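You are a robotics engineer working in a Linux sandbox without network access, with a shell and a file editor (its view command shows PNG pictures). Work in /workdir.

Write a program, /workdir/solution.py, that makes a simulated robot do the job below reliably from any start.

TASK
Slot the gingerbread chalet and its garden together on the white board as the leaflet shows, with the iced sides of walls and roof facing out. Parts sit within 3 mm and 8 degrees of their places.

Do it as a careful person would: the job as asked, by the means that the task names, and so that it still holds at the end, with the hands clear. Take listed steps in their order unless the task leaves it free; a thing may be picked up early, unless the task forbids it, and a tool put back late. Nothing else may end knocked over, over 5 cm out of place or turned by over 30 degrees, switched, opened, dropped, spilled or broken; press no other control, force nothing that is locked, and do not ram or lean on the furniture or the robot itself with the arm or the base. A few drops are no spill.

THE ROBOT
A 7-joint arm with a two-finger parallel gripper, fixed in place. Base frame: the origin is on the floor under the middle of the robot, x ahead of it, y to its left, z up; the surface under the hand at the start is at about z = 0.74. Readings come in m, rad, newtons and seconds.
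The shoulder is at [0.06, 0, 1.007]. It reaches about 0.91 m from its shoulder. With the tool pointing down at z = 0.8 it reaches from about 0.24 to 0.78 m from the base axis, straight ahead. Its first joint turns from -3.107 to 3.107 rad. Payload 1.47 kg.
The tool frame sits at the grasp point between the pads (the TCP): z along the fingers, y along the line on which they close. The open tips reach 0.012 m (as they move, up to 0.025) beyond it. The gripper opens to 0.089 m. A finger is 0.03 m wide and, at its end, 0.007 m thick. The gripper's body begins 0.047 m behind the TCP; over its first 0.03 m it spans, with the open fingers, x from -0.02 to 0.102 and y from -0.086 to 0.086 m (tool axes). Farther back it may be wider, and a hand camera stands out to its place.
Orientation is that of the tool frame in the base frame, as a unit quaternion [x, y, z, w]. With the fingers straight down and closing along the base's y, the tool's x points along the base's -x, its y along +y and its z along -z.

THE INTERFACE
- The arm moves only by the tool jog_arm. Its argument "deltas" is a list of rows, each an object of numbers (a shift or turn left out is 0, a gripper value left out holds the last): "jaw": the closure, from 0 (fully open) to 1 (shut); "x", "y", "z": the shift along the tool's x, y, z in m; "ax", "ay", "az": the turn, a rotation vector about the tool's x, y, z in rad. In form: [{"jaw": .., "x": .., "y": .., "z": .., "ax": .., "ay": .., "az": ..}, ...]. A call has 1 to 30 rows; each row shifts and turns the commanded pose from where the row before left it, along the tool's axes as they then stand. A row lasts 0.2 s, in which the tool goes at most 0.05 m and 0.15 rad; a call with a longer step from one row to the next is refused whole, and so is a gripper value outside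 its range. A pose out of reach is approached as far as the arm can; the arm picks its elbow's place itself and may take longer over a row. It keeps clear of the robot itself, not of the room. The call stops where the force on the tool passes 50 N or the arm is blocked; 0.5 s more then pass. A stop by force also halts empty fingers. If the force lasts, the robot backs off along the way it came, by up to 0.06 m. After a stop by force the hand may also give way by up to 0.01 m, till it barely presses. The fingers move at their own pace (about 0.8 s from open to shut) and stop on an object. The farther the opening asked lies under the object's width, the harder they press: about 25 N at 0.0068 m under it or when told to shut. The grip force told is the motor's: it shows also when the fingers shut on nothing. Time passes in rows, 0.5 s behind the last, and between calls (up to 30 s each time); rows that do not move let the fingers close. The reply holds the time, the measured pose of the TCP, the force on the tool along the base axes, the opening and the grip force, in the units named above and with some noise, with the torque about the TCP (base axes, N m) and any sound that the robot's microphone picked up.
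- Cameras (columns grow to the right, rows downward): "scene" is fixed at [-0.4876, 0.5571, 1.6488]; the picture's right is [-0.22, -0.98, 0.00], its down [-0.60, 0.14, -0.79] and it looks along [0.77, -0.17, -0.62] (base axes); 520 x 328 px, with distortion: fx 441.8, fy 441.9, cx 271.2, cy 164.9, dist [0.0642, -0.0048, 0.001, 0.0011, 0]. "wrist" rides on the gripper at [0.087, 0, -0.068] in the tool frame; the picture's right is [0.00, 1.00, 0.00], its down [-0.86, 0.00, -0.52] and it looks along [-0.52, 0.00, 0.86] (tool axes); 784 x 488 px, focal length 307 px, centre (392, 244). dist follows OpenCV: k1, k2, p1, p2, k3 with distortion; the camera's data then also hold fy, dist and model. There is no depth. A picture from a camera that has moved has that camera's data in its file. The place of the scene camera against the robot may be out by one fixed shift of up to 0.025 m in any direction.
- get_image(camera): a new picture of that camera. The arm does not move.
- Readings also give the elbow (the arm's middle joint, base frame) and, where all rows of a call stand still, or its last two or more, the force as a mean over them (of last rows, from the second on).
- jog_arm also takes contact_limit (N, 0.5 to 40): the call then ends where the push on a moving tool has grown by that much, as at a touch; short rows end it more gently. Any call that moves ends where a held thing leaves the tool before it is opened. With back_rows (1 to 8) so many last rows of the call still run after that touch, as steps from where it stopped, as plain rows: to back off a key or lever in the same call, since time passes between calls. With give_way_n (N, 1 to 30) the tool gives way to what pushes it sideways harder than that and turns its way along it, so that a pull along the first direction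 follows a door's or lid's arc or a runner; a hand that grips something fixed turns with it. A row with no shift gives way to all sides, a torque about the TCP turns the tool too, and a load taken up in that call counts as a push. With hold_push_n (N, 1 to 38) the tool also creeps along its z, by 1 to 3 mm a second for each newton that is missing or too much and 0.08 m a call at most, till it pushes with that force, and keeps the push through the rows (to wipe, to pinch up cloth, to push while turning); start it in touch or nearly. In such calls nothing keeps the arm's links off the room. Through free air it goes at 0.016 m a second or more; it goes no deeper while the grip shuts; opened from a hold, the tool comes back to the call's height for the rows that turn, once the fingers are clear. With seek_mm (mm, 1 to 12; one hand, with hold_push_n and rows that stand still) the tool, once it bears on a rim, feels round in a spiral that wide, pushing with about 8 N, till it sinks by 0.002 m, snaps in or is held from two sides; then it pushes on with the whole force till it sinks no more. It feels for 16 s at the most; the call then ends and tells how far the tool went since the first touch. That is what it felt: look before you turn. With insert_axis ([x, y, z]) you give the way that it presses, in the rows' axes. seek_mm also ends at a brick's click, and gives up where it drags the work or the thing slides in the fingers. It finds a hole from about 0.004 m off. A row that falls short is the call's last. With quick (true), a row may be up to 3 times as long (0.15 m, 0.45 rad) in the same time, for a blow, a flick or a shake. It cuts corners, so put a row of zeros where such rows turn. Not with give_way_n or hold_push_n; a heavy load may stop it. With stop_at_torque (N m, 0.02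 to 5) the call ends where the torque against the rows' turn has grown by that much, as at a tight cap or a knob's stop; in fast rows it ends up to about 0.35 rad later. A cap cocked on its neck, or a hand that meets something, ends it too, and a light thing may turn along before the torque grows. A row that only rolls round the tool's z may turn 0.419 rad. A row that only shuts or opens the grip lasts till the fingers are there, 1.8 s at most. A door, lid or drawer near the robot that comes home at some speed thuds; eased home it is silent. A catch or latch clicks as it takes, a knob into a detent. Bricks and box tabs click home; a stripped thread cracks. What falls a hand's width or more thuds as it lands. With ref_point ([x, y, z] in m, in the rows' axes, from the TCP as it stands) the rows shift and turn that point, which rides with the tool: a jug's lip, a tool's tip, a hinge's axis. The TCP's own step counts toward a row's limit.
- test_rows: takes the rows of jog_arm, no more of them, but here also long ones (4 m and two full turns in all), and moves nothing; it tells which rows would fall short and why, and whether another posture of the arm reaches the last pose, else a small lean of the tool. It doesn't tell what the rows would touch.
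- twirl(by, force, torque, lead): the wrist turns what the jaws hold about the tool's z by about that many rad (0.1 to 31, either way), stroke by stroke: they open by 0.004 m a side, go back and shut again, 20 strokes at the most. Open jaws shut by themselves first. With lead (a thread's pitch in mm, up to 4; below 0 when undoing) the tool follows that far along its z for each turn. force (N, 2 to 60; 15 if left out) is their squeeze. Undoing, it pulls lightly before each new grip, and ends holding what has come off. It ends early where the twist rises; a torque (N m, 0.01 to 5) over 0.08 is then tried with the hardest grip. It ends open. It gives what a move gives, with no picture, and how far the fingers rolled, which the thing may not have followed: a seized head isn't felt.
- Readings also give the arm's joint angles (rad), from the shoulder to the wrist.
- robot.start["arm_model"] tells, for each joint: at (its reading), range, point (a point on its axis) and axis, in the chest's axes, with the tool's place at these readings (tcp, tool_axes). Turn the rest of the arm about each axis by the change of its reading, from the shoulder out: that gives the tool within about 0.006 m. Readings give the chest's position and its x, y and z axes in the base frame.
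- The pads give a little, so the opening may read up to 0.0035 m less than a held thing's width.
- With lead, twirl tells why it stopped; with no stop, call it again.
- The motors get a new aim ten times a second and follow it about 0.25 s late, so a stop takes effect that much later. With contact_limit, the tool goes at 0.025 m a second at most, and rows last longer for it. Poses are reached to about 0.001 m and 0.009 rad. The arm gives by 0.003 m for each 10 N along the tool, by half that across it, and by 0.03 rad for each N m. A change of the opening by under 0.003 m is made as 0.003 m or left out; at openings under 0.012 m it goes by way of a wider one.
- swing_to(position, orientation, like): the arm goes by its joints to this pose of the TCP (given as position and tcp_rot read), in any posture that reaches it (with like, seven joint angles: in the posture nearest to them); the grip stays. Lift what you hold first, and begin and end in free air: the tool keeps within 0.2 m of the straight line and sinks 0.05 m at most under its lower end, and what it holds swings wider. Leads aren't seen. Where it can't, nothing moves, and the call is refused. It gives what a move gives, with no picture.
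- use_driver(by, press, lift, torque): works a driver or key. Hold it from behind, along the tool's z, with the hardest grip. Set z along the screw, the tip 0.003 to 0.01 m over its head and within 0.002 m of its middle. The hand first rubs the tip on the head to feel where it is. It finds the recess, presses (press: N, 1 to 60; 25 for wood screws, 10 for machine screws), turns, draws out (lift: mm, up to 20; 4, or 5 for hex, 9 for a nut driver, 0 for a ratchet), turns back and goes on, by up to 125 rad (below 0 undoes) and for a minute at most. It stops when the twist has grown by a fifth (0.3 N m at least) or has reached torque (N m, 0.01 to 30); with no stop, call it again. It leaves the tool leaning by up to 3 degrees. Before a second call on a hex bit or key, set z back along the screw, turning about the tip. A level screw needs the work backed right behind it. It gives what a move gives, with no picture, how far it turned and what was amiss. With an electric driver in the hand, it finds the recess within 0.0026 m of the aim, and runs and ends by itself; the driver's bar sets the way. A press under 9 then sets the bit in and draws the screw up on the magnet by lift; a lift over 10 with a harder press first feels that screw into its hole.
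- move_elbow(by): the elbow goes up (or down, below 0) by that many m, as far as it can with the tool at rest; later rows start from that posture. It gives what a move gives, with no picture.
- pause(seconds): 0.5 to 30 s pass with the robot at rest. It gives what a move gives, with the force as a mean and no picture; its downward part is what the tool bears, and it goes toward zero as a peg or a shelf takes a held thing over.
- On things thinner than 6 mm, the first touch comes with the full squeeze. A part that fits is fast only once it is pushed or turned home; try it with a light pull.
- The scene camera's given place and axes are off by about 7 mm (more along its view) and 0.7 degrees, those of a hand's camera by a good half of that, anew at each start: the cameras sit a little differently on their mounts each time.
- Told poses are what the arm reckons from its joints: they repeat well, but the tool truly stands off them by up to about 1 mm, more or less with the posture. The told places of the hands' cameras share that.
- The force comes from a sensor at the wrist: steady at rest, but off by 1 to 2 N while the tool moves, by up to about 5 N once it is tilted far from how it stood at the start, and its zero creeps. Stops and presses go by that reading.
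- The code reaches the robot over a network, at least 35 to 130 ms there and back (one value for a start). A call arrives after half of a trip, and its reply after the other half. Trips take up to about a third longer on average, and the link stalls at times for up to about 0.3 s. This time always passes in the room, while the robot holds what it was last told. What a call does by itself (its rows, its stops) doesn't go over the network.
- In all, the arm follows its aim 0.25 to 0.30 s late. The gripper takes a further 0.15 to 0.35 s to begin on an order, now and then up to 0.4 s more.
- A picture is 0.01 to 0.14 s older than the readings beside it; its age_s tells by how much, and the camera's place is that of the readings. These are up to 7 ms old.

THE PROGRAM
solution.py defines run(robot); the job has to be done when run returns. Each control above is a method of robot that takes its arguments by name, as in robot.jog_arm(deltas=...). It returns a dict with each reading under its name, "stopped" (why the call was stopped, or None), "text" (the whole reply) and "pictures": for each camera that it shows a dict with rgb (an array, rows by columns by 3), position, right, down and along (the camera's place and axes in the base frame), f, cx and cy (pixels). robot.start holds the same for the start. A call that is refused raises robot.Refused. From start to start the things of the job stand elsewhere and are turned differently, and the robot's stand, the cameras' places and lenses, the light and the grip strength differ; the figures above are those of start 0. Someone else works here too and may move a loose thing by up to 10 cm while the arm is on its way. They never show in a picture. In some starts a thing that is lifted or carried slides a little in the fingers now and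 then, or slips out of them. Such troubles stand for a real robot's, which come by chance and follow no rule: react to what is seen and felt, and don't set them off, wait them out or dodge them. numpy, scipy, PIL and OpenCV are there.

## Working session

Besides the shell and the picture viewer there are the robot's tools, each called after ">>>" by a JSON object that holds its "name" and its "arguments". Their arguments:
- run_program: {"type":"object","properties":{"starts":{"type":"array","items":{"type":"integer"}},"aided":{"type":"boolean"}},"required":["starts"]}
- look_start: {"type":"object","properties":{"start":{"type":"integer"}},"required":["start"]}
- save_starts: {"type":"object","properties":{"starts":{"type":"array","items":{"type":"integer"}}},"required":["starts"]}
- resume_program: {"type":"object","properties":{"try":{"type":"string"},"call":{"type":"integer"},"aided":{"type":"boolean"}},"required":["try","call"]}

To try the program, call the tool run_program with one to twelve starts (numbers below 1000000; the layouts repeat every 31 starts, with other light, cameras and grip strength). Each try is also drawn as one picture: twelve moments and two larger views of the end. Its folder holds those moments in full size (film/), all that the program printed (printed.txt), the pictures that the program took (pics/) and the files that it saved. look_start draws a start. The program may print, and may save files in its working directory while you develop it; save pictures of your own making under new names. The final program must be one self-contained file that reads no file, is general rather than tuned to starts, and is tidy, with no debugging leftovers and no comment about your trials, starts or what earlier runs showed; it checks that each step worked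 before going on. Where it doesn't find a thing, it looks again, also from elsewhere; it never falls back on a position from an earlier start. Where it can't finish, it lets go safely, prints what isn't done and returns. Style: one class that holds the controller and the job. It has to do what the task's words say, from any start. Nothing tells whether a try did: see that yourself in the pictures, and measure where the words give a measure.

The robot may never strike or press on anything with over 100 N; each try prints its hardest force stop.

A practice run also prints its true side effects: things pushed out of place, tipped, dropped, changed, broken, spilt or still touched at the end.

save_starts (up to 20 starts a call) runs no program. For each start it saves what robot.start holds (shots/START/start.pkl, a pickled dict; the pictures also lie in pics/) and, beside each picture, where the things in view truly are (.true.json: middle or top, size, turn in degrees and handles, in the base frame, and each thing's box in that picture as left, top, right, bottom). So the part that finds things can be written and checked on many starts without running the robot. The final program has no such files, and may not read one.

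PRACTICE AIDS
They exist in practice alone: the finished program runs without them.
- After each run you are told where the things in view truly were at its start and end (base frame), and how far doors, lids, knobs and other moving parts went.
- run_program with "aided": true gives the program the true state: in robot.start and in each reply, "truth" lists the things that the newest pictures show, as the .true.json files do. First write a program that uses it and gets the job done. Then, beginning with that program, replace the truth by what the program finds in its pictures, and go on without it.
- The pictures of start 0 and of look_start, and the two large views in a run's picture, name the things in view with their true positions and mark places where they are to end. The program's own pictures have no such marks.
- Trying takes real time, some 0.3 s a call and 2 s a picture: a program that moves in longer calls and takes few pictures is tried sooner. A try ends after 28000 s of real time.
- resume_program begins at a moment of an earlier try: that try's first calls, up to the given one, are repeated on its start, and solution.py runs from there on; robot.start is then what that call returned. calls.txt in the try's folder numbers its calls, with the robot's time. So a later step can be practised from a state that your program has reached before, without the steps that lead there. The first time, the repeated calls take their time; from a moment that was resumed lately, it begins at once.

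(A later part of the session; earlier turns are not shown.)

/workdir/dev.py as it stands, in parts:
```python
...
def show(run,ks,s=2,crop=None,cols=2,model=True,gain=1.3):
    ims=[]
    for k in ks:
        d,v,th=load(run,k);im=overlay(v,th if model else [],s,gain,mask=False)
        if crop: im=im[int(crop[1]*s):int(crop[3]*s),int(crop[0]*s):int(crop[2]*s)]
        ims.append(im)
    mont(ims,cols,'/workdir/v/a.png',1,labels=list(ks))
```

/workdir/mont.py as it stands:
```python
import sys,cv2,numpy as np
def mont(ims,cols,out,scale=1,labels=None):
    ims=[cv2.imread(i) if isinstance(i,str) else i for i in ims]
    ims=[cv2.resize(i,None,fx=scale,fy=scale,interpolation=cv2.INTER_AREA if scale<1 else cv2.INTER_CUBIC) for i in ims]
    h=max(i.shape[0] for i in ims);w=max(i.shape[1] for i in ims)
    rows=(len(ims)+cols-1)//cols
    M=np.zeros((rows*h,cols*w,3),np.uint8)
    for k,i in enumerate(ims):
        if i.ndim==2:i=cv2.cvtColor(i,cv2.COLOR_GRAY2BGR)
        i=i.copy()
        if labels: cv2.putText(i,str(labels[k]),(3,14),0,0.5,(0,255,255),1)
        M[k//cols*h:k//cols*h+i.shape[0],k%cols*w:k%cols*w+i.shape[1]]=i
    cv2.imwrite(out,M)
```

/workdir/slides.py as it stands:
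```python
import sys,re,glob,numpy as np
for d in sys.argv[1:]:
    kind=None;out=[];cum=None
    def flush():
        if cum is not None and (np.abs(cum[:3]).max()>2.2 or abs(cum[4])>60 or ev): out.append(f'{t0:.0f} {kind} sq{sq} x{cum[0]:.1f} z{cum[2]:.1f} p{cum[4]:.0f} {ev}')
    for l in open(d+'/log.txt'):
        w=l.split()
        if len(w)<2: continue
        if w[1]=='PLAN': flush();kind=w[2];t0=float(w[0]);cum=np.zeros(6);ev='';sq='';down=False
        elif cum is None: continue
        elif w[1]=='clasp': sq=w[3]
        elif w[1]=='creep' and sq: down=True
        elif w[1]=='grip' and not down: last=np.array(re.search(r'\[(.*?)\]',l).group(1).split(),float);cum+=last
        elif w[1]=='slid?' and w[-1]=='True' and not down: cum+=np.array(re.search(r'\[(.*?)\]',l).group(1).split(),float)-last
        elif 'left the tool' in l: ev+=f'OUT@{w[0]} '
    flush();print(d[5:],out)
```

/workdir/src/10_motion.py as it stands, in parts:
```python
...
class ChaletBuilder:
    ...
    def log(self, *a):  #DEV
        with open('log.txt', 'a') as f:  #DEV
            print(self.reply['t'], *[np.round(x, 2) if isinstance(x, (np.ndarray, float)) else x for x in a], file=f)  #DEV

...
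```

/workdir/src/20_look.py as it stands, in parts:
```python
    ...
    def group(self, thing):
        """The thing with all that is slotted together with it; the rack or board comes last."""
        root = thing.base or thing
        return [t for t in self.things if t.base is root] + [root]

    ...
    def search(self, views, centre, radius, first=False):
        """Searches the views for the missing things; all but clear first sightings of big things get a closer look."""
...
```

>>> {"name": "run_program", "arguments": {"starts": [4,21,18,7,9,25], "aided": true}}

```text
start 4: the program ran to its end; ended at 3473 s after 2001 calls; force stops 0; side effects: none; picture: runs/028_start4/film.png
truly, at the start (base frame, m): gingerbread board middle [0.298, 0.349, 0.748], turned -41.0 degrees; gingerbread side wall middle [0.097, 0.487, 0.783], turned -39.0 degrees; gingerbread gable middle [0.154, 0.557, 0.798], turned -39.0 degrees; gingerbread side wall middle [0.125, 0.522, 0.783], turned -39.0 degrees; gingerbread gable middle [0.182, 0.591, 0.798], turned -39.0 degrees; gingerbread roof plank middle [0.412, 0.077, 0.744], turned 50.0 degrees; gingerbread roof plank middle [0.425, 0.162, 0.744], turned 44.0 degrees; gingerbread roof plank middle [0.491, 0.187, 0.744], turned 47.0 degrees; gingerbread roof plank middle [0.526, 0.222, 0.744], turned 45.0 degrees; sugar ridge beam middle [0.632, 0.364, 0.746], turned 47.0 degrees; red-dotted fir half middle [0.308, 0.662, 0.789], turned -53.0 degrees; white-dotted fir half middle [0.35, 0.606, 0.784], turned -53.0 degrees; red-dotted fir half middle [0.392, 0.55, 0.789], turned -53.0 degrees; white-dotted fir half middle [0.434, 0.494, 0.784], turned -53.0 degrees; gingerbread chimney middle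 [0.604, 0.167, 0.75], turned -33.0 degrees; marzipan toadstool middle [0.494, 0.13, 0.759], turned -134.0 degrees
truly, at the end (base frame, m): gingerbread board middle [0.298, 0.349, 0.748], turned -41.0 degrees; gingerbread side wall middle [0.35, 0.338, 0.777], turned 49.0 degrees; gingerbread gable middle [0.287, 0.337, 0.802], turned -41.0 degrees; gingerbread side wall middle [0.28, 0.398, 0.777], turned -131.0 degrees; gingerbread gable middle [0.342, 0.4, 0.802], turned 139.0 degrees; gingerbread roof plank middle [0.294, 0.386, 0.834], turned -41.0 degrees; gingerbread roof plank middle [0.335, 0.351, 0.834], turned -41.0 degrees; gingerbread roof plank middle [0.272, 0.405, 0.819], turned -41.0 degrees; gingerbread roof plank middle [0.356, 0.332, 0.819], turned 139.0 degrees; sugar ridge beam middle [0.315, 0.369, 0.845], turned -41.0 degrees; red-dotted fir half middle [0.308, 0.662, 0.789], turned -53.0 degrees; white-dotted fir half middle [0.35, 0.606, 0.784], turned -53.0 degrees; red-dotted fir half middle [0.392, 0.55, 0.789], turned -53.0 degrees; white-dotted fir half middle [0.434, 0.494, 0.784], turned -53.0 degrees; gingerbread chimney middle [0.339, 0.349, 0.847], turned 139.0 degrees; marzipan toadstool middle [0.097, 0.487, 0.772], turned 146.0 degrees
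the chimney is not where it was
no chimney was in sight
no chimney was in sight
no chimney was in sight
no chimney was in sight
no chimney was in sight
no chimney was in sight
not done: chimney, red-dotted fir halves, white-dotted fir halves, toadstool

start 21: the program ran to its end; ended at 1253 s after 999 calls; force stops 0; side effects: none; picture: runs/028_start21/film.png
truly, at the start (base frame, m): gingerbread board middle [0.386, -0.082, 0.748], turned -99.0 degrees; gingerbread side wall middle [0.329, 0.186, 0.783], turned -89.0 degrees; gingerbread gable middle [0.419, 0.187, 0.798], turned -89.0 degrees; gingerbread side wall middle [0.374, 0.187, 0.783], turned -89.0 degrees; gingerbread gable middle [0.464, 0.188, 0.798], turned -89.0 degrees; gingerbread roof plank middle [0.296, -0.309, 0.744], turned -1.0 degrees; gingerbread roof plank middle [0.353, -0.338, 0.744], turned -173.0 degrees; gingerbread roof plank middle [0.434, -0.335, 0.744], turned -3.0 degrees; gingerbread roof plank middle [0.534, -0.311, 0.744], turned 7.0 degrees; sugar ridge beam middle [0.714, -0.362, 0.746], turned 166.0 degrees; red-dotted fir half middle [0.555, 0.172, 0.789], turned -83.0 degrees; white-dotted fir half middle [0.564, 0.103, 0.784], turned -83.0 degrees; red-dotted fir half middle [0.573, 0.033, 0.789], turned -83.0 degrees; white-dotted fir half middle [0.581, -0.036, 0.784], turned -83.0 degrees; gingerbread chimney middle [0.626, -0.258, 0.759], turned 148.0 degrees; marzipan toadstool middle [0.654, 0.056, 0.759], turned 10.0 degrees
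truly, at the end (base frame, m): gingerbread board middle [0.386, -0.082, 0.748], turned -99.0 degrees; gingerbread side wall middle [0.404, -0.131, 0.777], turned -9.0 degrees; gingerbread gable middle [0.37, -0.078, 0.802], turned -99.0 degrees; gingerbread side wall middle [0.418, -0.04, 0.777], turned 171.0 degrees; gingerbread gable middle [0.453, -0.091, 0.802], turned 81.0 degrees; gingerbread roof plank middle [0.408, -0.112, 0.834], turned 81.0 degrees; gingerbread roof plank middle [0.416, -0.058, 0.834], turned -99.0 degrees; gingerbread roof plank middle [0.419, -0.03, 0.819], turned 81.0 degrees; gingerbread roof plank middle [0.403, -0.14, 0.819], turned 81.0 degrees; sugar ridge beam middle [0.411, -0.085, 0.845], turned 81.0 degrees; red-dotted fir half middle [0.34, 0.024, 0.783], turned 81.0 degrees; white-dotted fir half middle [0.341, 0.024, 0.788], turned -9.0 degrees; red-dotted fir half middle [0.31, -0.168, 0.783], turned -99.0 degrees; white-dotted fir half middle [0.31, -0.168, 0.788], turned 171.0 degrees; gingerbread chimney middle [0.411, -0.086, 0.862], turned 171.0 degrees; marzipan toadstool middle [0.309, -0.106, 0.766], turned -70.0 degrees
done

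start 18: the program crashed; ended at 1142 s after 979 calls; force stops 0; side effects: none; picture: runs/028_start18/film.png
truly, at the start (base frame, m): gingerbread board middle [0.325, 0.299, 0.748], turned -52.0 degrees; gingerbread side wall middle [0.098, 0.424, 0.783], turned -44.0 degrees; gingerbread gable middle [0.161, 0.489, 0.798], turned -44.0 degrees; gingerbread side wall middle [0.129, 0.457, 0.783], turned -44.0 degrees; gingerbread gable middle [0.192, 0.521, 0.798], turned -44.0 degrees; gingerbread roof plank middle [0.45, 0.052, 0.744], turned 43.0 degrees; gingerbread roof plank middle [0.481, 0.098, 0.744], turned 43.0 degrees; gingerbread roof plank middle [0.523, 0.156, 0.744], turned 50.0 degrees; gingerbread roof plank middle [0.683, 0.3, 0.744], turned 39.0 degrees; sugar ridge beam middle [0.588, 0.22, 0.746], turned 10.0 degrees; red-dotted fir half middle [0.284, 0.64, 0.789], turned -47.0 degrees; white-dotted fir half middle [0.332, 0.589, 0.784], turned -47.0 degrees; red-dotted fir half middle [0.379, 0.538, 0.789], turned -47.0 degrees; white-dotted fir half middle [0.427, 0.487, 0.784], turned -47.0 degrees; gingerbread chimney middle [0.591, 0.393, 0.759], turned -171.0 degrees; marzipan toadstool middle [0.258, 0.204, 0.759], turned -178.0 degrees
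truly, at the end (base frame, m): gingerbread board middle [0.325, 0.299, 0.748], turned -52.0 degrees; gingerbread side wall middle [0.317, 0.351, 0.777], turned -142.0 degrees; gingerbread gable middle [0.311, 0.289, 0.802], turned -52.0 degrees; gingerbread side wall middle [0.373, 0.278, 0.777], turned 38.0 degrees; gingerbread gable middle [0.378, 0.341, 0.802], turned 128.0 degrees; gingerbread roof plank middle [0.361, 0.294, 0.834], turned -52.0 degrees; gingerbread roof plank middle [0.311, 0.359, 0.819], turned 128.0 degrees; gingerbread roof plank middle [0.378, 0.271, 0.819], turned 128.0 degrees; gingerbread roof plank middle [0.328, 0.337, 0.834], turned -52.0 degrees; sugar ridge beam middle [0.345, 0.315, 0.845], turned -52.0 degrees; red-dotted fir half middle [0.335, 0.184, 0.783], turned -52.0 degrees; white-dotted fir half middle [0.217, 0.338, 0.788], turned -141.0 degrees; red-dotted fir half middle [0.217, 0.338, 0.783], turned -52.0 degrees; white-dotted fir half middle [0.426, 0.487, 0.784], turned -47.0 degrees; gingerbread chimney middle [0.344, 0.314, 0.862], turned -142.0 degrees; marzipan toadstool middle [0.258, 0.204, 0.759], turned -178.0 degrees
the beam is not where it was
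the white_fir slipped out of the fingers
Traceback (most recent call last):
  File "solution.py", line 1928, in run
    ChaletBuilder(robot).build()
    ~~~~~~~~~~~~~~~~~~~~~~~~~~^^
  File "solution.py", line 1917, in build
    left = self.assemble() or self.finish()
           ~~~~~~~~~~~~~^^
  File "solution.py", line 1875, in assemble
    if not self.persist(lambda: self.advance(kind),
           ~~~~~~~~~~~~^^^^^^^^^^^^^^^^^^^^^^^^^^^^
  File "solution.py", line 1859, in persist
    self.recover(trouble)
    ~~~~~~~~~~~~^^^^^^^^^
  File "solution.py", line 1840, in recover
    self.relocate(part)
    ~~~~~~~~~~~~~^^^^^^
  File "solution.py", line 1346, in relocate
    if not self.confirm(group, middle(group[-1]), 0.15):
           ~~~~~~~~~~~~^^^^^^^^^^^^^^^^^^^^^^^^^^^^^^^^
  File "solution.py", line 1265, in confirm
    score, things = (self.candidates(group, views, place, radius) + [(0.0, None)])[0]
                     ~~~~~~~~~~~~~~~^^^^^^^^^^^^^^^^^^^^^^^^^^^^^
  File "solution.py", line 1247, in candidates
    found.append((score / LEAST_MERIT[kind], things))
                          ~~~~~~~~~~~^^^^^^
KeyError: 'white_fir'

start 7: the program ran to its end; ended at 1369 s after 1111 calls; force stops 0; side effects: none; picture: runs/028_start7/film.png
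truly, at the start (base frame, m): gingerbread board middle [0.419, 0.307, 0.748], turned 35.0 degrees; gingerbread side wall middle [0.196, 0.403, 0.783], turned -27.0 degrees; gingerbread gable middle [0.237, 0.483, 0.798], turned -27.0 degrees; gingerbread side wall middle [0.217, 0.443, 0.783], turned -27.0 degrees; gingerbread gable middle [0.258, 0.523, 0.798], turned -27.0 degrees; gingerbread roof plank middle [0.517, 0.044, 0.744], turned 48.0 degrees; gingerbread roof plank middle [0.57, 0.147, 0.744], turned -121.0 degrees; gingerbread roof plank middle [0.727, 0.265, 0.744], turned 143.0 degrees; gingerbread roof plank middle [0.634, 0.206, 0.744], turned 48.0 degrees; sugar ridge beam middle [0.805, 0.164, 0.746], turned -56.0 degrees; red-dotted fir half middle [0.408, 0.614, 0.789], turned -47.0 degrees; white-dotted fir half middle [0.456, 0.563, 0.784], turned -47.0 degrees; red-dotted fir half middle [0.504, 0.512, 0.789], turned -47.0 degrees; white-dotted fir half middle [0.551, 0.46, 0.784], turned -47.0 degrees; gingerbread chimney middle [0.275, 0.354, 0.75], turned -143.0 degrees; marzipan toadstool middle [0.534, 0.031, 0.767], turned -102.0 degrees
truly, at the end (base frame, m): gingerbread board middle [0.419, 0.307, 0.748], turned 35.0 degrees; gingerbread side wall middle [0.367, 0.301, 0.777], turned -55.0 degrees; gingerbread gable middle [0.429, 0.293, 0.802], turned 35.0 degrees; gingerbread side wall middle [0.442, 0.354, 0.777], turned 125.0 degrees; gingerbread gable middle [0.381, 0.362, 0.802], turned -145.0 degrees; gingerbread roof plank middle [0.383, 0.312, 0.834], turned -145.0 degrees; gingerbread roof plank middle [0.451, 0.359, 0.819], turned 35.0 degrees; gingerbread roof plank middle [0.427, 0.343, 0.834], turned 35.0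 degrees; gingerbread roof plank middle [0.36, 0.296, 0.819], turned -145.0 degrees; sugar ridge beam middle [0.406, 0.327, 0.845], turned 35.0 degrees; red-dotted fir half middle [0.376, 0.2, 0.783], turned -145.0 degrees; white-dotted fir half middle [0.535, 0.312, 0.788], turned 125.0 degrees; red-dotted fir half middle [0.534, 0.312, 0.783], turned -145.0 degrees; white-dotted fir half middle [0.376, 0.2, 0.788], turned 125.0 degrees; gingerbread chimney middle [0.405, 0.328, 0.862], turned -145.0 degrees; fir holder middle [0.507, 0.508, 0.751], turned -47.0 degrees
done

start 9: the program ran to its end; ended at 1356 s after 1126 calls; force stops 0; side effects: none; picture: runs/028_start9/film.png
truly, at the start (base frame, m): gingerbread board middle [0.4, 0.354, 0.748], turned -49.0 degrees; gingerbread side wall middle [0.195, 0.493, 0.783], turned -38.0 degrees; gingerbread gable middle [0.251, 0.563, 0.798], turned -38.0 degrees; gingerbread side wall middle [0.223, 0.528, 0.783], turned -38.0 degrees; gingerbread gable middle [0.279, 0.599, 0.798], turned -38.0 degrees; gingerbread roof plank middle [0.424, 0.124, 0.744], turned 47.0 degrees; gingerbread roof plank middle [0.527, 0.109, 0.744], turned 34.0 degrees; gingerbread roof plank middle [0.566, 0.187, 0.744], turned 42.0 degrees; gingerbread roof plank middle [0.613, 0.241, 0.744], turned 47.0 degrees; sugar ridge beam middle [0.696, 0.277, 0.746], turned 88.0 degrees; red-dotted fir half middle [0.374, 0.654, 0.789], turned -44.0 degrees; white-dotted fir half middle [0.424, 0.605, 0.784], turned -44.0 degrees; red-dotted fir half middle [0.475, 0.556, 0.789], turned -44.0 degrees; white-dotted fir half middle [0.525, 0.507, 0.784], turned -44.0 degrees; gingerbread chimney middle [0.472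, 0.445, 0.759], turned -103.0 degrees; marzipan toadstool middle [0.668, 0.175, 0.75], turned -77.0 degrees
truly, at the end (base frame, m): gingerbread board middle [0.4, 0.354, 0.748], turned -49.0 degrees; gingerbread side wall middle [0.449, 0.336, 0.777], turned 41.0 degrees; gingerbread gable middle [0.387, 0.343, 0.802], turned -49.0 degrees; gingerbread side wall middle [0.389, 0.405, 0.777], turned -139.0 degrees; gingerbread gable middle [0.451, 0.398, 0.802], turned 131.0 degrees; gingerbread roof plank middle [0.455, 0.328, 0.819], turned 131.0 degrees; gingerbread roof plank middle [0.402, 0.391, 0.834], turned -49.0 degrees; gingerbread roof plank middle [0.383, 0.413, 0.819], turned 131.0 degrees; gingerbread roof plank middle [0.437, 0.351, 0.834], turned -49.0 degrees; sugar ridge beam middle [0.42, 0.371, 0.845], turned 131.0 degrees; red-dotted fir half middle [0.416, 0.24, 0.783], turned -50.0 degrees; white-dotted fir half middle [0.416, 0.24, 0.788], turned -139.0 degrees; red-dotted fir half middle [0.29, 0.388, 0.783], turned -50.0 degrees; white-dotted fir half middle [0.29, 0.388, 0.788], turned -140.0 degrees; gingerbread chimney middle [0.42, 0.371, 0.862], turned -140.0 degrees; marzipan toadstool middle [0.369, 0.28, 0.766], turned 120.0 degrees
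done

start 25: the program ran to its end; ended at 1304 s after 1077 calls; force stops 0; side effects: none; picture: runs/028_start25/film.png
truly, at the start (base frame, m): gingerbread board middle [0.287, 0.383, 0.748], turned 140.0 degrees; gingerbread side wall middle [0.047, 0.501, 0.783], turned -43.0 degrees; gingerbread gable middle [0.108, 0.567, 0.798], turned -43.0 degrees; gingerbread side wall middle [0.078, 0.534, 0.783], turned -43.0 degrees; gingerbread gable middle [0.139, 0.6, 0.798], turned -43.0 degrees; gingerbread roof plank middle [0.428, 0.129, 0.744], turned 32.0 degrees; gingerbread roof plank middle [0.461, 0.193, 0.744], turned 39.0 degrees; gingerbread roof plank middle [0.49, 0.266, 0.744], turned 49.0 degrees; gingerbread roof plank middle [0.533, 0.314, 0.744], turned 37.0 degrees; sugar ridge beam middle [0.617, 0.389, 0.746], turned -66.0 degrees; red-dotted fir half middle [0.329, 0.673, 0.789], turned -49.0 degrees; white-dotted fir half middle [0.376, 0.62, 0.784], turned -49.0 degrees; red-dotted fir half middle [0.422, 0.568, 0.789], turned -49.0 degrees; white-dotted fir half middle [0.468, 0.515, 0.784], turned -49.0 degrees; gingerbread chimney middle [0.36, 0.72, 0.75], turned 43.0 degrees; marzipan toadstool middle [0.463, 0.388, 0.759], turned 91.0 degrees
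truly, at the end (base frame, m): gingerbread board middle [0.287, 0.383, 0.748], turned 140.0 degrees; gingerbread side wall middle [0.235, 0.394, 0.777], turned -130.0 degrees; gingerbread gable middle [0.298, 0.396, 0.802], turned 140.0 degrees; gingerbread side wall middle [0.306, 0.335, 0.777], turned 50.0 degrees; gingerbread gable middle [0.244, 0.332, 0.802], turned -40.0 degrees; gingerbread roof plank middle [0.313, 0.329, 0.819], turned -40.0 degrees; gingerbread roof plank middle [0.291, 0.347, 0.834], turned -40.0 degrees; gingerbread roof plank middle [0.25, 0.382, 0.834], turned -40.0 degrees; gingerbread roof plank middle [0.228, 0.4, 0.819], turned -40.0 degrees; sugar ridge beam middle [0.271, 0.365, 0.845], turned -40.0 degrees; red-dotted fir half middle [0.253, 0.493, 0.783], turned 140.0 degrees; white-dotted fir half middle [0.253, 0.493, 0.788], turned -130.0 degrees; red-dotted fir half middle [0.401, 0.368, 0.783], turned 140.0 degrees; white-dotted fir half middle [0.401, 0.368, 0.788], turned -130.0 degrees; gingerbread chimney middle [0.271, 0.365, 0.862], turned 140.0 degrees; marzipan toadstool middle [0.305, 0.461, 0.766], turned 95.0 degrees
done
```

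```bash
cd /workdir && cat lg.sh; W=220 ./lg.sh 028_start4 0 1400 'PLAN|DOWN|PRESS|TROUBLE|EARLY|POSTURE|STOPOVER|TURNOVER|DRAG|confirm|face down|misfit' | tail -22; echo; W=220 ./lg.sh 028_start18 0 1400 'PLAN|DOWN|PRESS|TROUBLE|EARLY|POSTURE|STOPOVER|TURNOVER|DRAG|confirm|face down|hold' | tail -22
```

```text
#!/bin/bash
# lg.sh RUN T0 T1 [pattern]
f=/workdir/runs/$1/log.txt
awk -v a=$2 -v b=$3 '$1>=a && $1<=b' $f | grep -E "${4:-.}" | sed -E 's/np\.float64//g; s/ +/ /g; s/\[ /[/g' | cut -c1-${W:-150}
949.0 POSTURE [1.01 -0.2 0.03 1.96 0. 1.39 -0. ]
963.9 confirm chimney 0.36 [0.64 0.49 0.75] [-1. 0. 0.07] err [297.5 144.2 -96.6] tilt 114 yaw 139.0
1005.7 POSTURE [1.48 -0.2 0.05 1.96 0.01 1.39 -0.01]
1020.4 confirm chimney 0.05 [0.24 0.79 0.74] [-1. -0. 0.07] err [-103.8 440.1 -105.4] tilt 114 yaw 139.0
1043.8 POSTURE [1.97 -0.2 0.06 1.96 0.01 1.39 -0.01]
1045.7 EARLY None ["out of reach, approached as far as the arm can: row 5 (row 5: the arm would meet the robot's body; short by 0.01 m and 0.07 rad)"] [2. -0.03 -0.01 1.89 -0.02 1.29 0.41] 11.8 0.0
1047.8 POSTURE [1.98 -0.2 0. 1.96 -0. 1.39 0. ]
1062.0 confirm chimney 0.12 [-0.09 0.52 0.75] [0. -0. -1.] err [-430.7 175.5 -93.8] tilt 114 yaw 139.0
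1072.3 POSTURE [0.05 0.86 2.44 2.3 -0.77 1.41 1.03]
1078.8 POSTURE [0.58 0.46 1.86 2.22 -0.62 1.42 0.23]
1091.0 POSTURE [1.42 -0.2 0.04 1.96 0.01 1.39 -0.01]
1099.9 confirm chimney 0.36 [0.1 0.49 0.77] [0. -0. 1.] err [-242.8 137.7 -72.8] tilt 114 yaw 139.0
1135.0 confirm chimney 0.9 [0.97 -0.28 0.76] [-0. 0. -1.] err [635. -628.8 -85.6] tilt 114 yaw 139.0
1160.5 confirm chimney 0.39 [0.35 0.34 0.85] [-1. -0. 0.07] err [7.5 -5.2 1.7] tilt 114 yaw 139.0
1184.2 confirm chimney 0.03 [0.34 0.37 0.87] [-1. 0. 0.07] err [-2.5 18.5 20.2] tilt 114 yaw 139.0
1207.7 confirm chimney 0.42 [0.33 0.36 0.86] [-1. 0. 0.07] err [-7.6 14.5 17.9] tilt 114 yaw 139.0
1234.2 confirm chimney 0.02 [0.36 0.35 0.84] [0. 0. 1.] err [22.5 -2.8 -3.5] tilt 114 yaw 139.0
1254.1 confirm chimney 0.54 [0.33 0.35 0.86] [-1. -0. 0.07] err [-4.4 5. 12.5] tilt 114 yaw 139.0
1277.6 confirm chimney 0.09 [0.36 0.33 0.83] [-1. 0. 0.07] err [19.8 -18.1 -15.2] tilt 114 yaw 139.0
1322.8 confirm chimney 0.36 [0.63 0.5 0.75] [-1. -0. 0.07] err [290.6 150.8 -94.2] tilt 114 yaw 139.0
1364.3 POSTURE [1.48 -0.2 0.05 1.96 0.01 1.39 -0.01]
1379.0 confirm chimney 0.08 [0.24 0.79 0.76] [0. -0. -1.] err [-103.1 437.1 -91.3] tilt 114 yaw 139.0

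656.5 PLAN plank 3.28 6.0 [-0. -0. 0.03 3.14 -0. 0. ] board
712.2 DOWN plank [0. 0.] 4.74 short 6.0
716.7 PLAN beam 1.5 0.0 [0. -0. 0.03 3.14 -0. 0. ] board
727.5 TROUBLE the beam is not where it was
750.9 POSTURE [0.4 -0.2 -0. 1.96 -0. 1.4 0. ]
754.7 confirm beam 1.32 [0.64 0.26 0.75] [-0. -0.01 1. ] err [-0.7 0.3 0.4] tilt 0 yaw 6.0
754.7 face down False 1.3748379
754.7 PLAN beam 1.6 0.0 [-0. 0. 0.03 3.14 -0. 0. ] board
814.1 DOWN beam [0. 0.] -1.89 short 0.0
817.1 PLAN chimney 0.14 0.0 [0. -0. 0.04 2.22 -2.22 0. ] board
860.4 DOWN chimney [0. 0.] 7.6 short 0.0
879.6 DOWN chimney [1. 0.] -0.29 short 0.0
882.8 PLAN red_fir 0.0 0.0 [0. 0. 0.05 0. 3.14 0. ] board
941.7 DOWN red_fir [0. 0.] 1.0 short 0.0
944.9 PLAN red_fir 0.01 0.0 [-0. -0. 0.05 3.14 -0. -0. ] board
996.8 DOWN red_fir [0. 0.] 0.99 short 0.0
999.9 PLAN white_fir 2.05 14.0 [-0. -0. 0.08 0. 3.14 0. ] board
1097.9 DOWN white_fir [0. 0.] 11.95 short 14.0
1101.6 PLAN white_fir 2.05 14.0 [-0. 0. 0.08 0. 3.14 0. ] board
1120.2 EARLY stopped in row 5: the held thing left the tool; the commanded pose is now the measured one [] [0.89 0.59 0.04 1.57 -0.02 0.98 -1.38] 4.0 0.1
1121.3 hold? 4.0 0.1
1121.3 TROUBLE the white_fir slipped out of the fingers
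```

View /workdir/runs/028_start18/film.png

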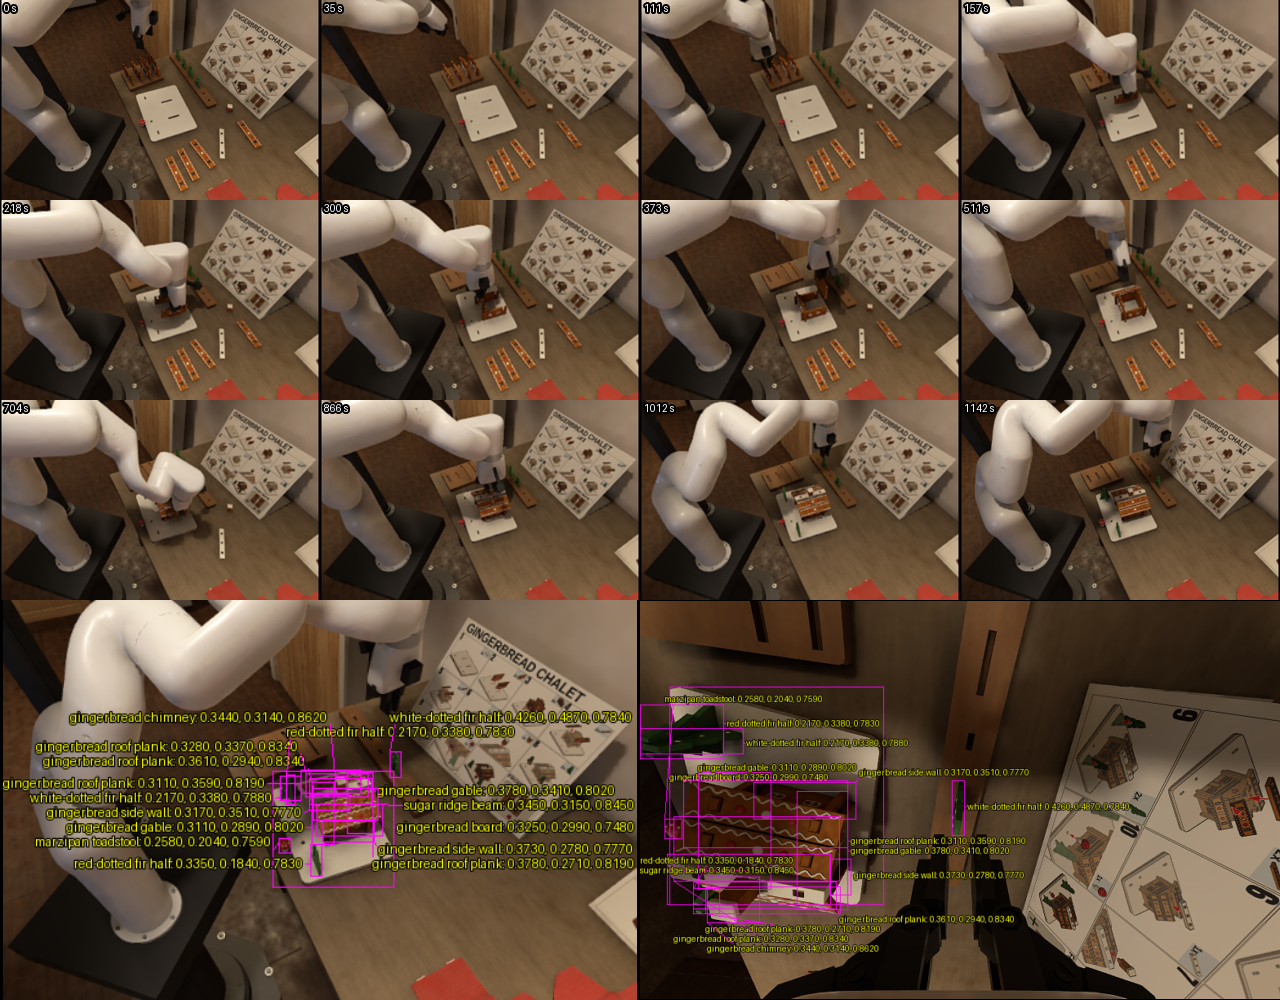

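```bash
cd /workdir && grep -n "PLAN chimney" runs/028_start4/log.txt | cut -c1-150; W=170 ./lg.sh 028_start4 760 900 | grep -v "creep" | head -70; python3 slides.py runs/028_start* 2>&1 | tail -30
```

```text
683:743.0 PLAN chimney 6.61 0.0 [ 0.01  0.    0.04 -0.   -2.27  0.  ] board
762.4 clasp 20.7 1.9 [0.19 -0.5 0.09]
764.5 clasp 20.7 2.4 [0.18 -0.5 0.05]
770.5 view 79
770.5 grip [0.43 -0.04 0.29 1.58 -33.35 -2.66] 69 0.94 0.71 -0.06
770.5 track board [-0.47 -0.14 -0.9 -7.07 -2.91 -4.24] 358 0.9 True
770.5 anchor [0.81 0.15 -0.46 0.83 -2.99 2.17] 116 0.96
770.5 held err [0.6 -0.2 0.6] tilt 1 yaw -41.0 board err [0.5 0.4 1.3] tilt 0 yaw -41.0 to go [1.15 0.83 42.29 4.22 -22.68 -1.77]
772.0 view 80
772.0 grip [-6.000e-02 2.000e-02 3.700e-01 1.030e+00 -3.336e+01 -3.300e-01] 83 0.93 0.92 0.06
772.0 track board [1.2 -0.72 -0.28 -1.42 -8.74 9.01] 399 0.92 True
772.0 anchor [0.56 0.26 -0.28 -0.11 -1.03 0.87] 115 0.97
772.0 held err [1.1 -0.9 0.6] tilt 2 yaw -41.0 board err [1.7 -0.4 1.1] tilt 0 yaw -41.0 to go [1.17 0.25 26.27 -6.1 -21.29 -9.7 ]
779.4 view 81
779.4 grip [-0.19 0.21 -1.14 -1.35 -38.87 0.57] 81 0.94 0.92 -0.01
779.4 track board [-0.44 -0.2 -0.22 -2.03 -0.06 -3.16] 492 0.89 True
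779.4 anchor [0.57 0.69 -0.08 -0.85 -1.16 1.06] 111 0.97
779.4 held err [0.5 -0.8 0.9] tilt 5 yaw -40.0 board err [1.3 -0.6 0.8] tilt 0 yaw -41.0 to go [0.24 0.54 9.62 4.5 -39.74 4.57]
779.4 DOWN chimney [0. 0.] 9.62 short 0.0
780.5 view 82
780.5 grip [-0.11 0.02 0.08 0.08 2.91 -0.05] 82 0.94 0.97 0.0
780.5 track board [0.66 -0.13 -0.23 0.77 -1.11 5.42] 409 0.9 True
780.5 anchor [0.33 0.23 -0.21 -0.7 0.34 0.12] 115 0.97
780.5 held err [1.3 -1.1 0.8] tilt 5 yaw -40.0 board err [1.9 -0.7 0.6] tilt 0 yaw -41.0 to go [0.18 0.46 16.84 2.92 -36.31 0.34]
787.5 view 83
787.5 grip [-0.17 0.09 -1.44 0.91 -11.22 -0.23] 78 0.94 0.94 -0.04
787.5 track board [-0.75 0.01 0.23 -2.38 -0.12 -7.55] 503 0.88 True
787.5 anchor [0.61 0.71 -0.18 -0.22 -1.62 0.46] 111 0.97
787.5 held err [1. -0.1 1.2] tilt 8 yaw -40.0 board err [1.2 -0.7 0.8] tilt 0 yaw -41.0 to go [-1.48 0.16 10.03 4.3 -6.98 7.49]
787.5 DOWN chimney [1. 0.] 10.03 short 0.0
788.7 view 84
788.7 grip [-0.08 0.03 -0.01 0.76 6.6 -0.19] 79 0.93 0.92 -0.03
788.7 track board [0.38 -0.04 0.32 -0.29 -0.12 2.31] 421 0.91 True
788.7 anchor [0.53 0.34 -0.27 0.95 -0.73 1.31] 115 0.97
788.7 held err [0.8 -0.7 1.8] tilt 8 yaw -40.0 board err [1.6 -0.7 1.1] tilt 0 yaw -41.0 to go [-1.39 -0.3 16.46 2.62 0.36 3.69]
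839.7 view 85
839.7 grip [-0.03 0.09 -0.69 -0.07 -6.05 0.09] 41 0.11 0.08 -0.09
839.7 slid? [-2.2 -0.16 -8.49 0.26 125.32 -0.49] 0.8 0.84 0.06 True
839.7 track board [-0.17 0.5 -0.47 1.8 -0.14 2.15] 480 0.92 True
839.7 anchor [0.33 0.35 -0.06 0.02 -0.69 0.39] 100 0.92
839.7 held err [-2.2 2.3 -0.1] tilt 29 yaw -41.0 board err [1.4 -0.2 0.7] tilt 0 yaw -41.0 to go [2.1200e+00 7.7000e-01 4.8000e+00 2.9100e+00 1.2729e+02 3.0000e-02]
839.7 DOWN chimney [-1. 0.] 4.8 short 0.0
841.6 view 86
841.6 grip [0.04 -0.05 0.06 0.39 7.06 -0.3 ] 52 0.67 0.72 0.04
841.6 slid? [1.140e+00 -5.000e-02 -4.500e-01 3.200e-01 6.616e+01 -9.800e-01] 0.75 0.83 -0.07 True
841.6 track board [0.14 0.08 0.13 1.64 0.16 4.67] 403 0.9 True
841.6 anchor [0.05 0.09 -0.12 -0.37 -1.03 -0.35] 115 0.97
841.6 held err [-3.4 3.2 -0.7] tilt 29 yaw -41.0 board err [1.5 -0.1 0.8] tilt 0 yaw -41.0 to go [-0.46 0.21 15.17 1.8 194.24 -2.81]
857.2 view 87
857.2 grip [-0.06 -0.1 -0.63 0.64 36.74 -0.43] 27 0.53 0.47 0.02
857.2 slid? [1.34 -0.16 -4.84 0.32 -24.56 -0.97] 0.91 0.88 0.04 True
857.2 track board [-0.47 0.16 0.11 -0.96 1.08 -4.29] 484 0.91 True
857.2 anchor [0.26 0.37 -0.07 -2.41 -0.07 0.66] 95 0.97
857.2 held err [-6.4 5.4 -2.4] tilt 22 yaw -40.0 board err [1.1 0. 0.9] tilt 0 yaw -41.0 to go [-4.22 0.46 4.27 0.76 -23.96 5.93]
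857.2 DOWN chimney [0. 0.9] 4.27 short 0.0
860.7 view 88
860.7 track board [-0.2 -0.13 -0.22 2.33 0.77 2.48] 392 0.78 True
860.7 anchor [0.18 0.15 -0.27 -0.28 -1.82 -0.42] 100 0.97
860.7 misfit chimney [0.42 0.87 6.62 4.74 -19.9 -3.5 ] 105 [0.35, 0.41, 0.44, 0.41] err [-24.7 19.7 15. ] tilt 114 yaw 139.0
885.0 PRESSED -5.05
886.6 TROUBLE the chimney is not where it was
896.9 view 89
028_start18 ['1102 white_fir sq4.9 x0.0 z0.0 p0 OUT@1120.2 ']
028_start21 ['1068 white_fir sq5.5 x1.0 z4.4 p-21 ']
028_start25 []
028_start4 ['743 chimney sq2.4 x0.4 z0.7 p-67 ']
028_start7 []
028_start9 []
```

```bash
cd /workdir && W=120 ./lg.sh 028_start4 772 815 creep | head -60; python3 - <<'E'
exec(open('dev.py').read())
show('028_start4',[79,80,81,83,84,85],4,(312,150,472,310),3)
E
```

```text
774.5 creep 15.43 [0.34 0.31 0. ] [0. 0. 0.] 2.2 m
775.2 creep 14.23 [0.15 0.1 0. ] [0.16 -0.11 -0.11] 2.7 
776.0 creep 12.93 [0.37 0.29 0. ] [-0.07 0.01 0.01] 2.6 
776.8 creep 13.23 [0.26 -0.01 0. ] [-0.06 -0.19 0.31] 2.4 
777.5 creep 11.74 [0.58 -0.82 0.01] [-0.25 0.15 0.25] 2.4 
779.4 creep 10.63 [-0.21 -0.43 0. ] [0.05 -0.25 1.37] 2.4 m
782.7 creep 15.55 [-0.67 -0.15 -0.01] [0. 0. 0.] 2.0 m
783.4 creep 14.36 [0.44 0.03 0. ] [-0.07 -0.02 0.04] 2.5 
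784.2 creep 13.56 [0.25 0.03 0. ] [-0.06 0.08 0.13] 3.1 
785.0 creep 12.45 [-0.74 -0.28 -0.01] [-0.04 0.07 0.01] 2.6 
785.7 creep 12.35 [-0.64 -0.18 -0. ] [-0.04 -0.05 0. ] 2.6 
787.5 creep 11.46 [0.07 0.01 0. ] [0.37 -0.2 1.76] 2.2 m
790.9 creep 15.41 [0.42 0.22 0. ] [0. 0. 0.] 2.8 m
791.6 creep 14.4 [-0.57 0.01 -0.01] [-0.01 -0.04 0.04] 2.0 
792.4 creep 13.31 [0.55 0.2 0. ] [-0.01 -0.13 0.13] 2.8 
793.1 creep 12.11 [-0.44 -0.12 -0. ] [-0.11 -0.01 0.01] 2.7 
794.9 creep 11.82 [0.27 -0.22 0.01] [0.17 -0.08 0.49] 2.3 m
796.8 creep 10.81 [-0.02 -0.23 0. ] [0.55 -0.37 1.87] 2.8 m
798.6 creep 10.61 [0.25 -0.29 0.01] [0.15 -0.24 0.41] 2.3 m
800.4 creep 10.11 [0.46 -0.2 0.01] [0.43 -0.35 1.62] 2.2 m
801.1 creep 9.79 [-0.29 0.41 -0.01] [0.01 -0.1 0. ] 2.2 
802.9 creep 9.1 [-0.18 -0.59 0. ] [0.39 -0.58 1.8 ] 2.2 m
803.7 creep 8.88 [-0.02 0.43 -0.01] [0.11 0.12 0.1 ] 3.0 
805.5 creep 8.18 [0.08 0.32 -0. ] [0.62 -0.44 1.68] 2.3 m
807.3 creep 8.18 [0.55 0.06 0.01] [0.53 -0.39 1.59] 2.4 m
808.1 creep 8.08 [0.31 -0.5 0.01] [-0.11 -0.01 0.18] 2.3 
809.9 creep 7.27 [-0.18 -0.31 0. ] [0.49 -0.44 1.66] 2.0 m
811.7 creep 7.27 [0.16 -0.61 0.01] [0.41 -0.38 1.48] 2.0 m
812.4 creep 6.96 [0.3 0.08 0. ] [0.01 -0.01 0.05] 2.5 
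814.2 creep 6.45 [0.1 0.17 -0. ] [0.87 -0.44 1.75] 2.0 m
```

View /workdir/v/a.png

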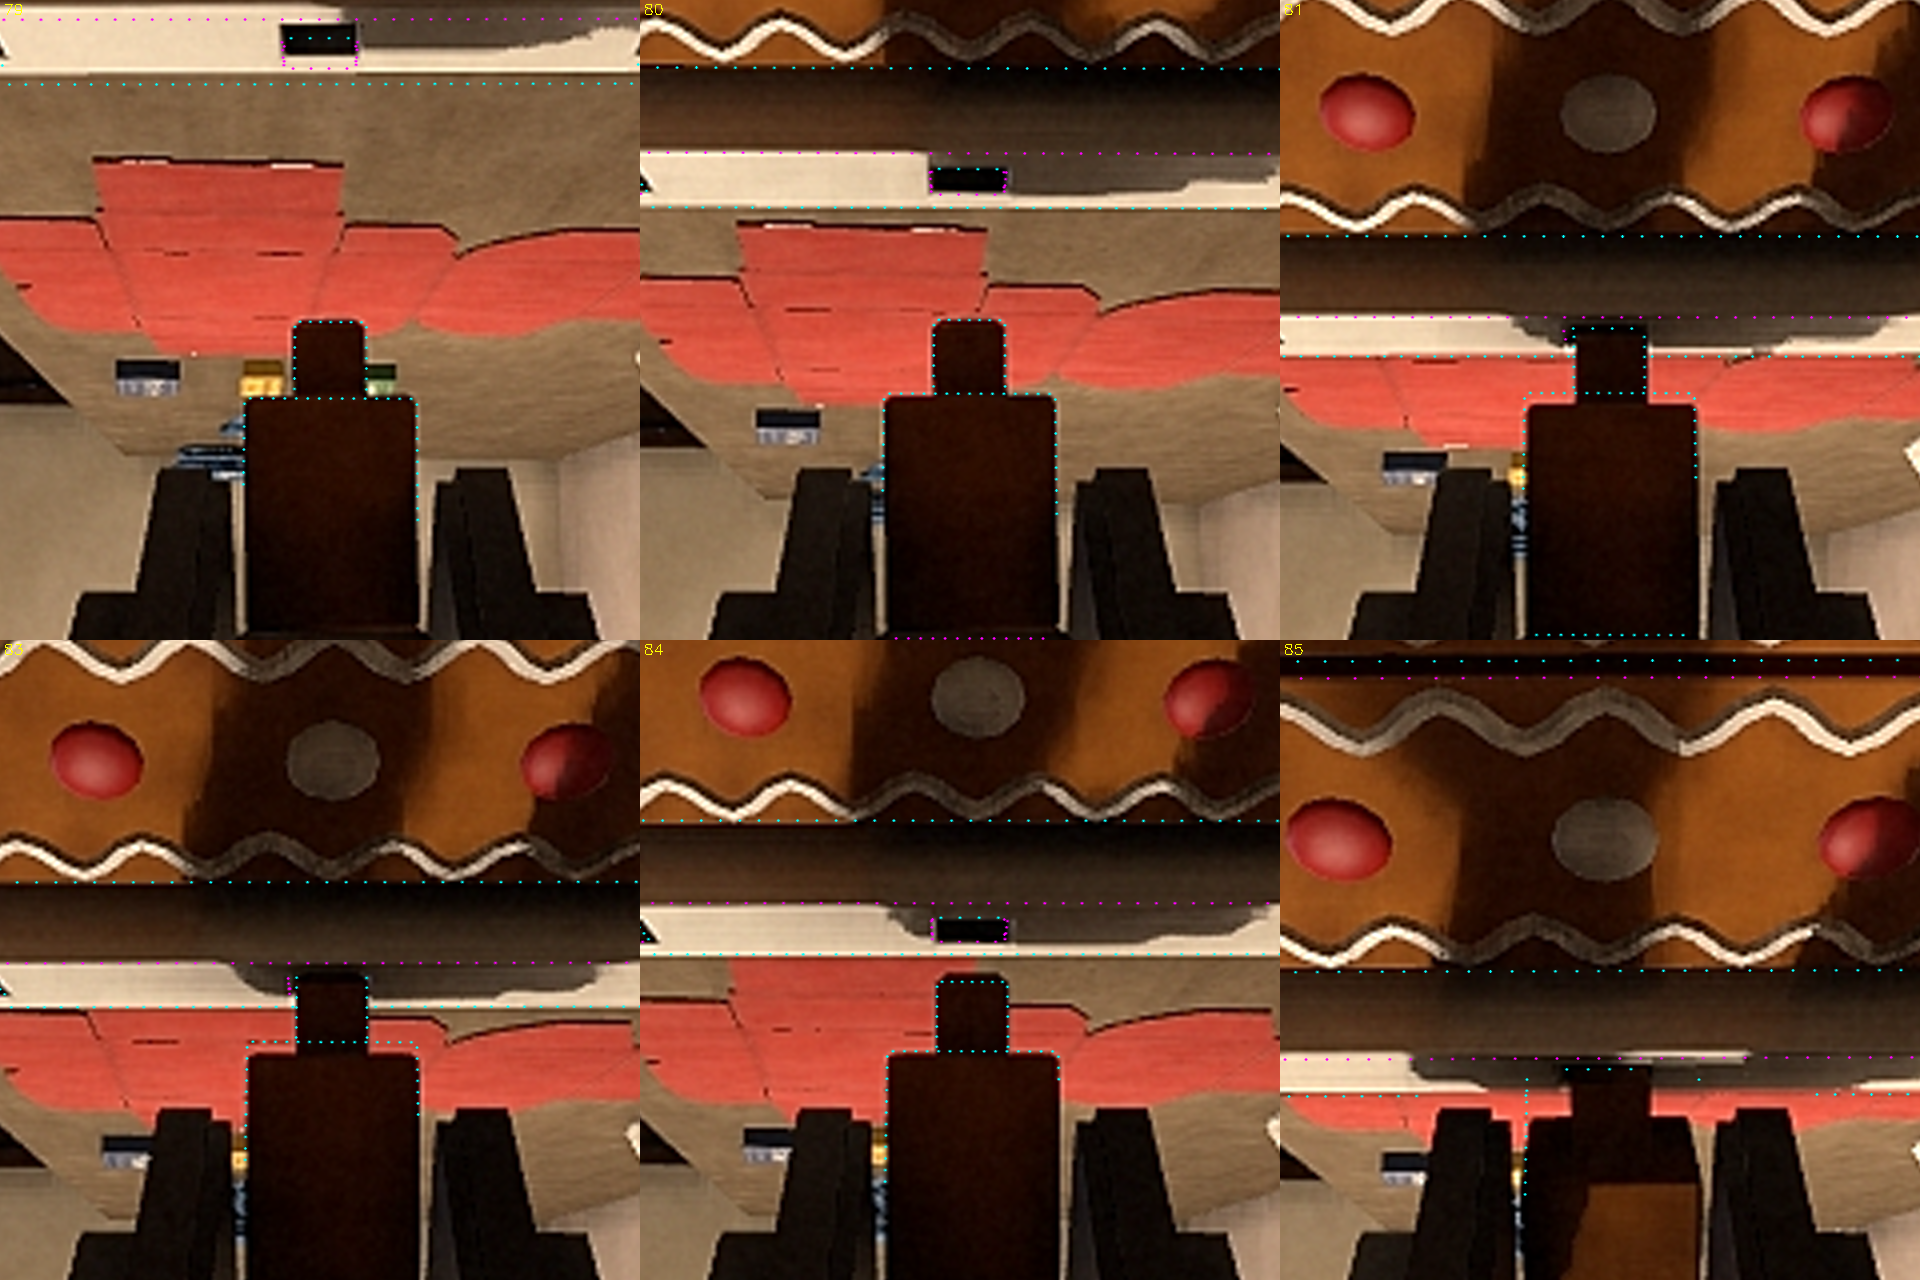

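```bash
cd /workdir && cat slides.py; python3 slides.py runs/02[1-6]_start* 2>&1 | cut -c1-260; cat > asides.py <<'E'
import sys,re,glob,numpy as np,collections
res=collections.defaultdict(list)
for r in sys.argv[1:]:
    cur=None
    for l in open(r+'/log.txt'):
        w=l.split()
        if w[1]=='PLAN':
            g=np.array(re.search(r'\[(.*?)\]',l).group(1).split(),float)
            from scipy.spatial.transform import Rotation as R
            p=np.degrees(np.arccos(-R.from_rotvec(g[3:]).as_matrix()[2,2]));cur=[w[2]+('/rack' if 'rack' in l else ''),int(p),[]];res[cur[0]].append(cur);n=0
        if cur and w[1]=='creep':
            v=[np.array(x.split(),float) for x in re.findall(r'\[(.*?)\]',l)]
            if np.hypot(*v[1][:2])>max(.45,.25*v[1][2]) and l.strip().endswith('m'): n+=1
        if cur and w[1]=='clasp': n=0
        if cur and w[1]=='DOWN': cur[2].append(n);n=0
for k,v in res.items(): print(k,len(v),' '.join((f'p{p}:' if p>5 and k[:2] in('ch','to') else '')+'+'.join(map(str,a)) for _,p,a in v if a))
E
python3 asides.py runs/02[68]_start*
```

```text
import sys,re,glob,numpy as np
for d in sys.argv[1:]:
    kind=None;out=[];cum=None
    def flush():
        if cum is not None and (np.abs(cum[:3]).max()>2.2 or abs(cum[4])>60 or ev): out.append(f'{t0:.0f} {kind} sq{sq} x{cum[0]:.1f} z{cum[2]:.1f} p{cum[4]:.0f} {ev}')
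    for l in open(d+'/log.txt'):
        w=l.split()
        if len(w)<2: continue
        if w[1]=='PLAN': flush();kind=w[2];t0=float(w[0]);cum=np.zeros(6);ev='';sq='';down=False
        elif cum is None: continue
        elif w[1]=='clasp': sq=w[3]
        elif w[1]=='creep' and sq: down=True
        elif w[1]=='grip' and not down: last=np.array(re.search(r'\[(.*?)\]',l).group(1).split(),float);cum+=last
        elif w[1]=='slid?' and w[-1]=='True' and not down: cum+=np.array(re.search(r'\[(.*?)\]',l).group(1).split(),float)-last
        elif 'left the tool' in l: ev+=f'OUT@{w[0]} '
    flush();print(d[5:],out)
021_start1 []
022_start1 ['1141 chimney sq18.7 x0.0 z0.0 p0 OUT@1159.9 ']
022_start6 ['702 plank sq3.5 x-0.5 z3.3 p7 ', '1038 chimney sq2.3 x-2.5 z0.4 p3 ']
023_start1 []
024_start0 ['910 plank sq5.5 x0.0 z0.0 p0 OUT@930.2 ']
024_start10 []
024_start2 ['748 chimney sq8.9 x0.0 z0.0 p0 OUT@763.9 ']
024_start21 ['752 plank sq5.4 x0.0 z0.0 p0 OUT@771.5 ', '844 plank sq3.1 x0.0 z0.0 p0 OUT@864.0 ', '1117 red_fir sq2.4 x-0.1 z5.9 p-10 ']
024_start3 []
024_start8 []
Traceback (most recent call last):
  File "/workdir/slides.py", line 6, in <module>
    for l in open(d+'/log.txt'):
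             ~~~~^^^^^^^^^^^^^^
FileNotFoundError: [Errno 2] No such file or directory: 'runs/025_start25/log.txt'
wall 24 2 6 7 1 11 3 2 3 4 0 1 7 4 1+3 5 3 0 5 0 7 4 2 1 0
gable 24 0 1 0 1 8 19 1 1 0 0 0 6 0 5 0 0 0 2 0 2 2 0 1 0
plank 49 16 2 3 3 6 7 3 3 5 5 7 5 5 9 2 3 7 3 1 4 6 16 3 2 1 9 4 2 4 11 4 4 7 2 10 2 6 2 4 3 5 1 2 2
beam 12 2 2 1 0 1 1 0 0 1 0 0
chimney 11 2 3 0 0 p29:0+0+0 0+1 0 p29:0 p49:0+0+17+1 p29:0 1
red_fir 20 4 0 0 0 5+4+6 2 2 5 7 0 5 1 2 3 0 7 0 3 0 2+0+0+1
white_fir 20 2 0 0 2 2 7 0+0 0 0 0 3 0 0 0 0 0 0 0 0
toadstool 9 p20:10 p10:0+1 p10:0 p19:0+0 p20:2 p10:1 p9:0 p10:0
toadstool/rack 4 1 3 4 p49:0
chimney/rack 1 0
```

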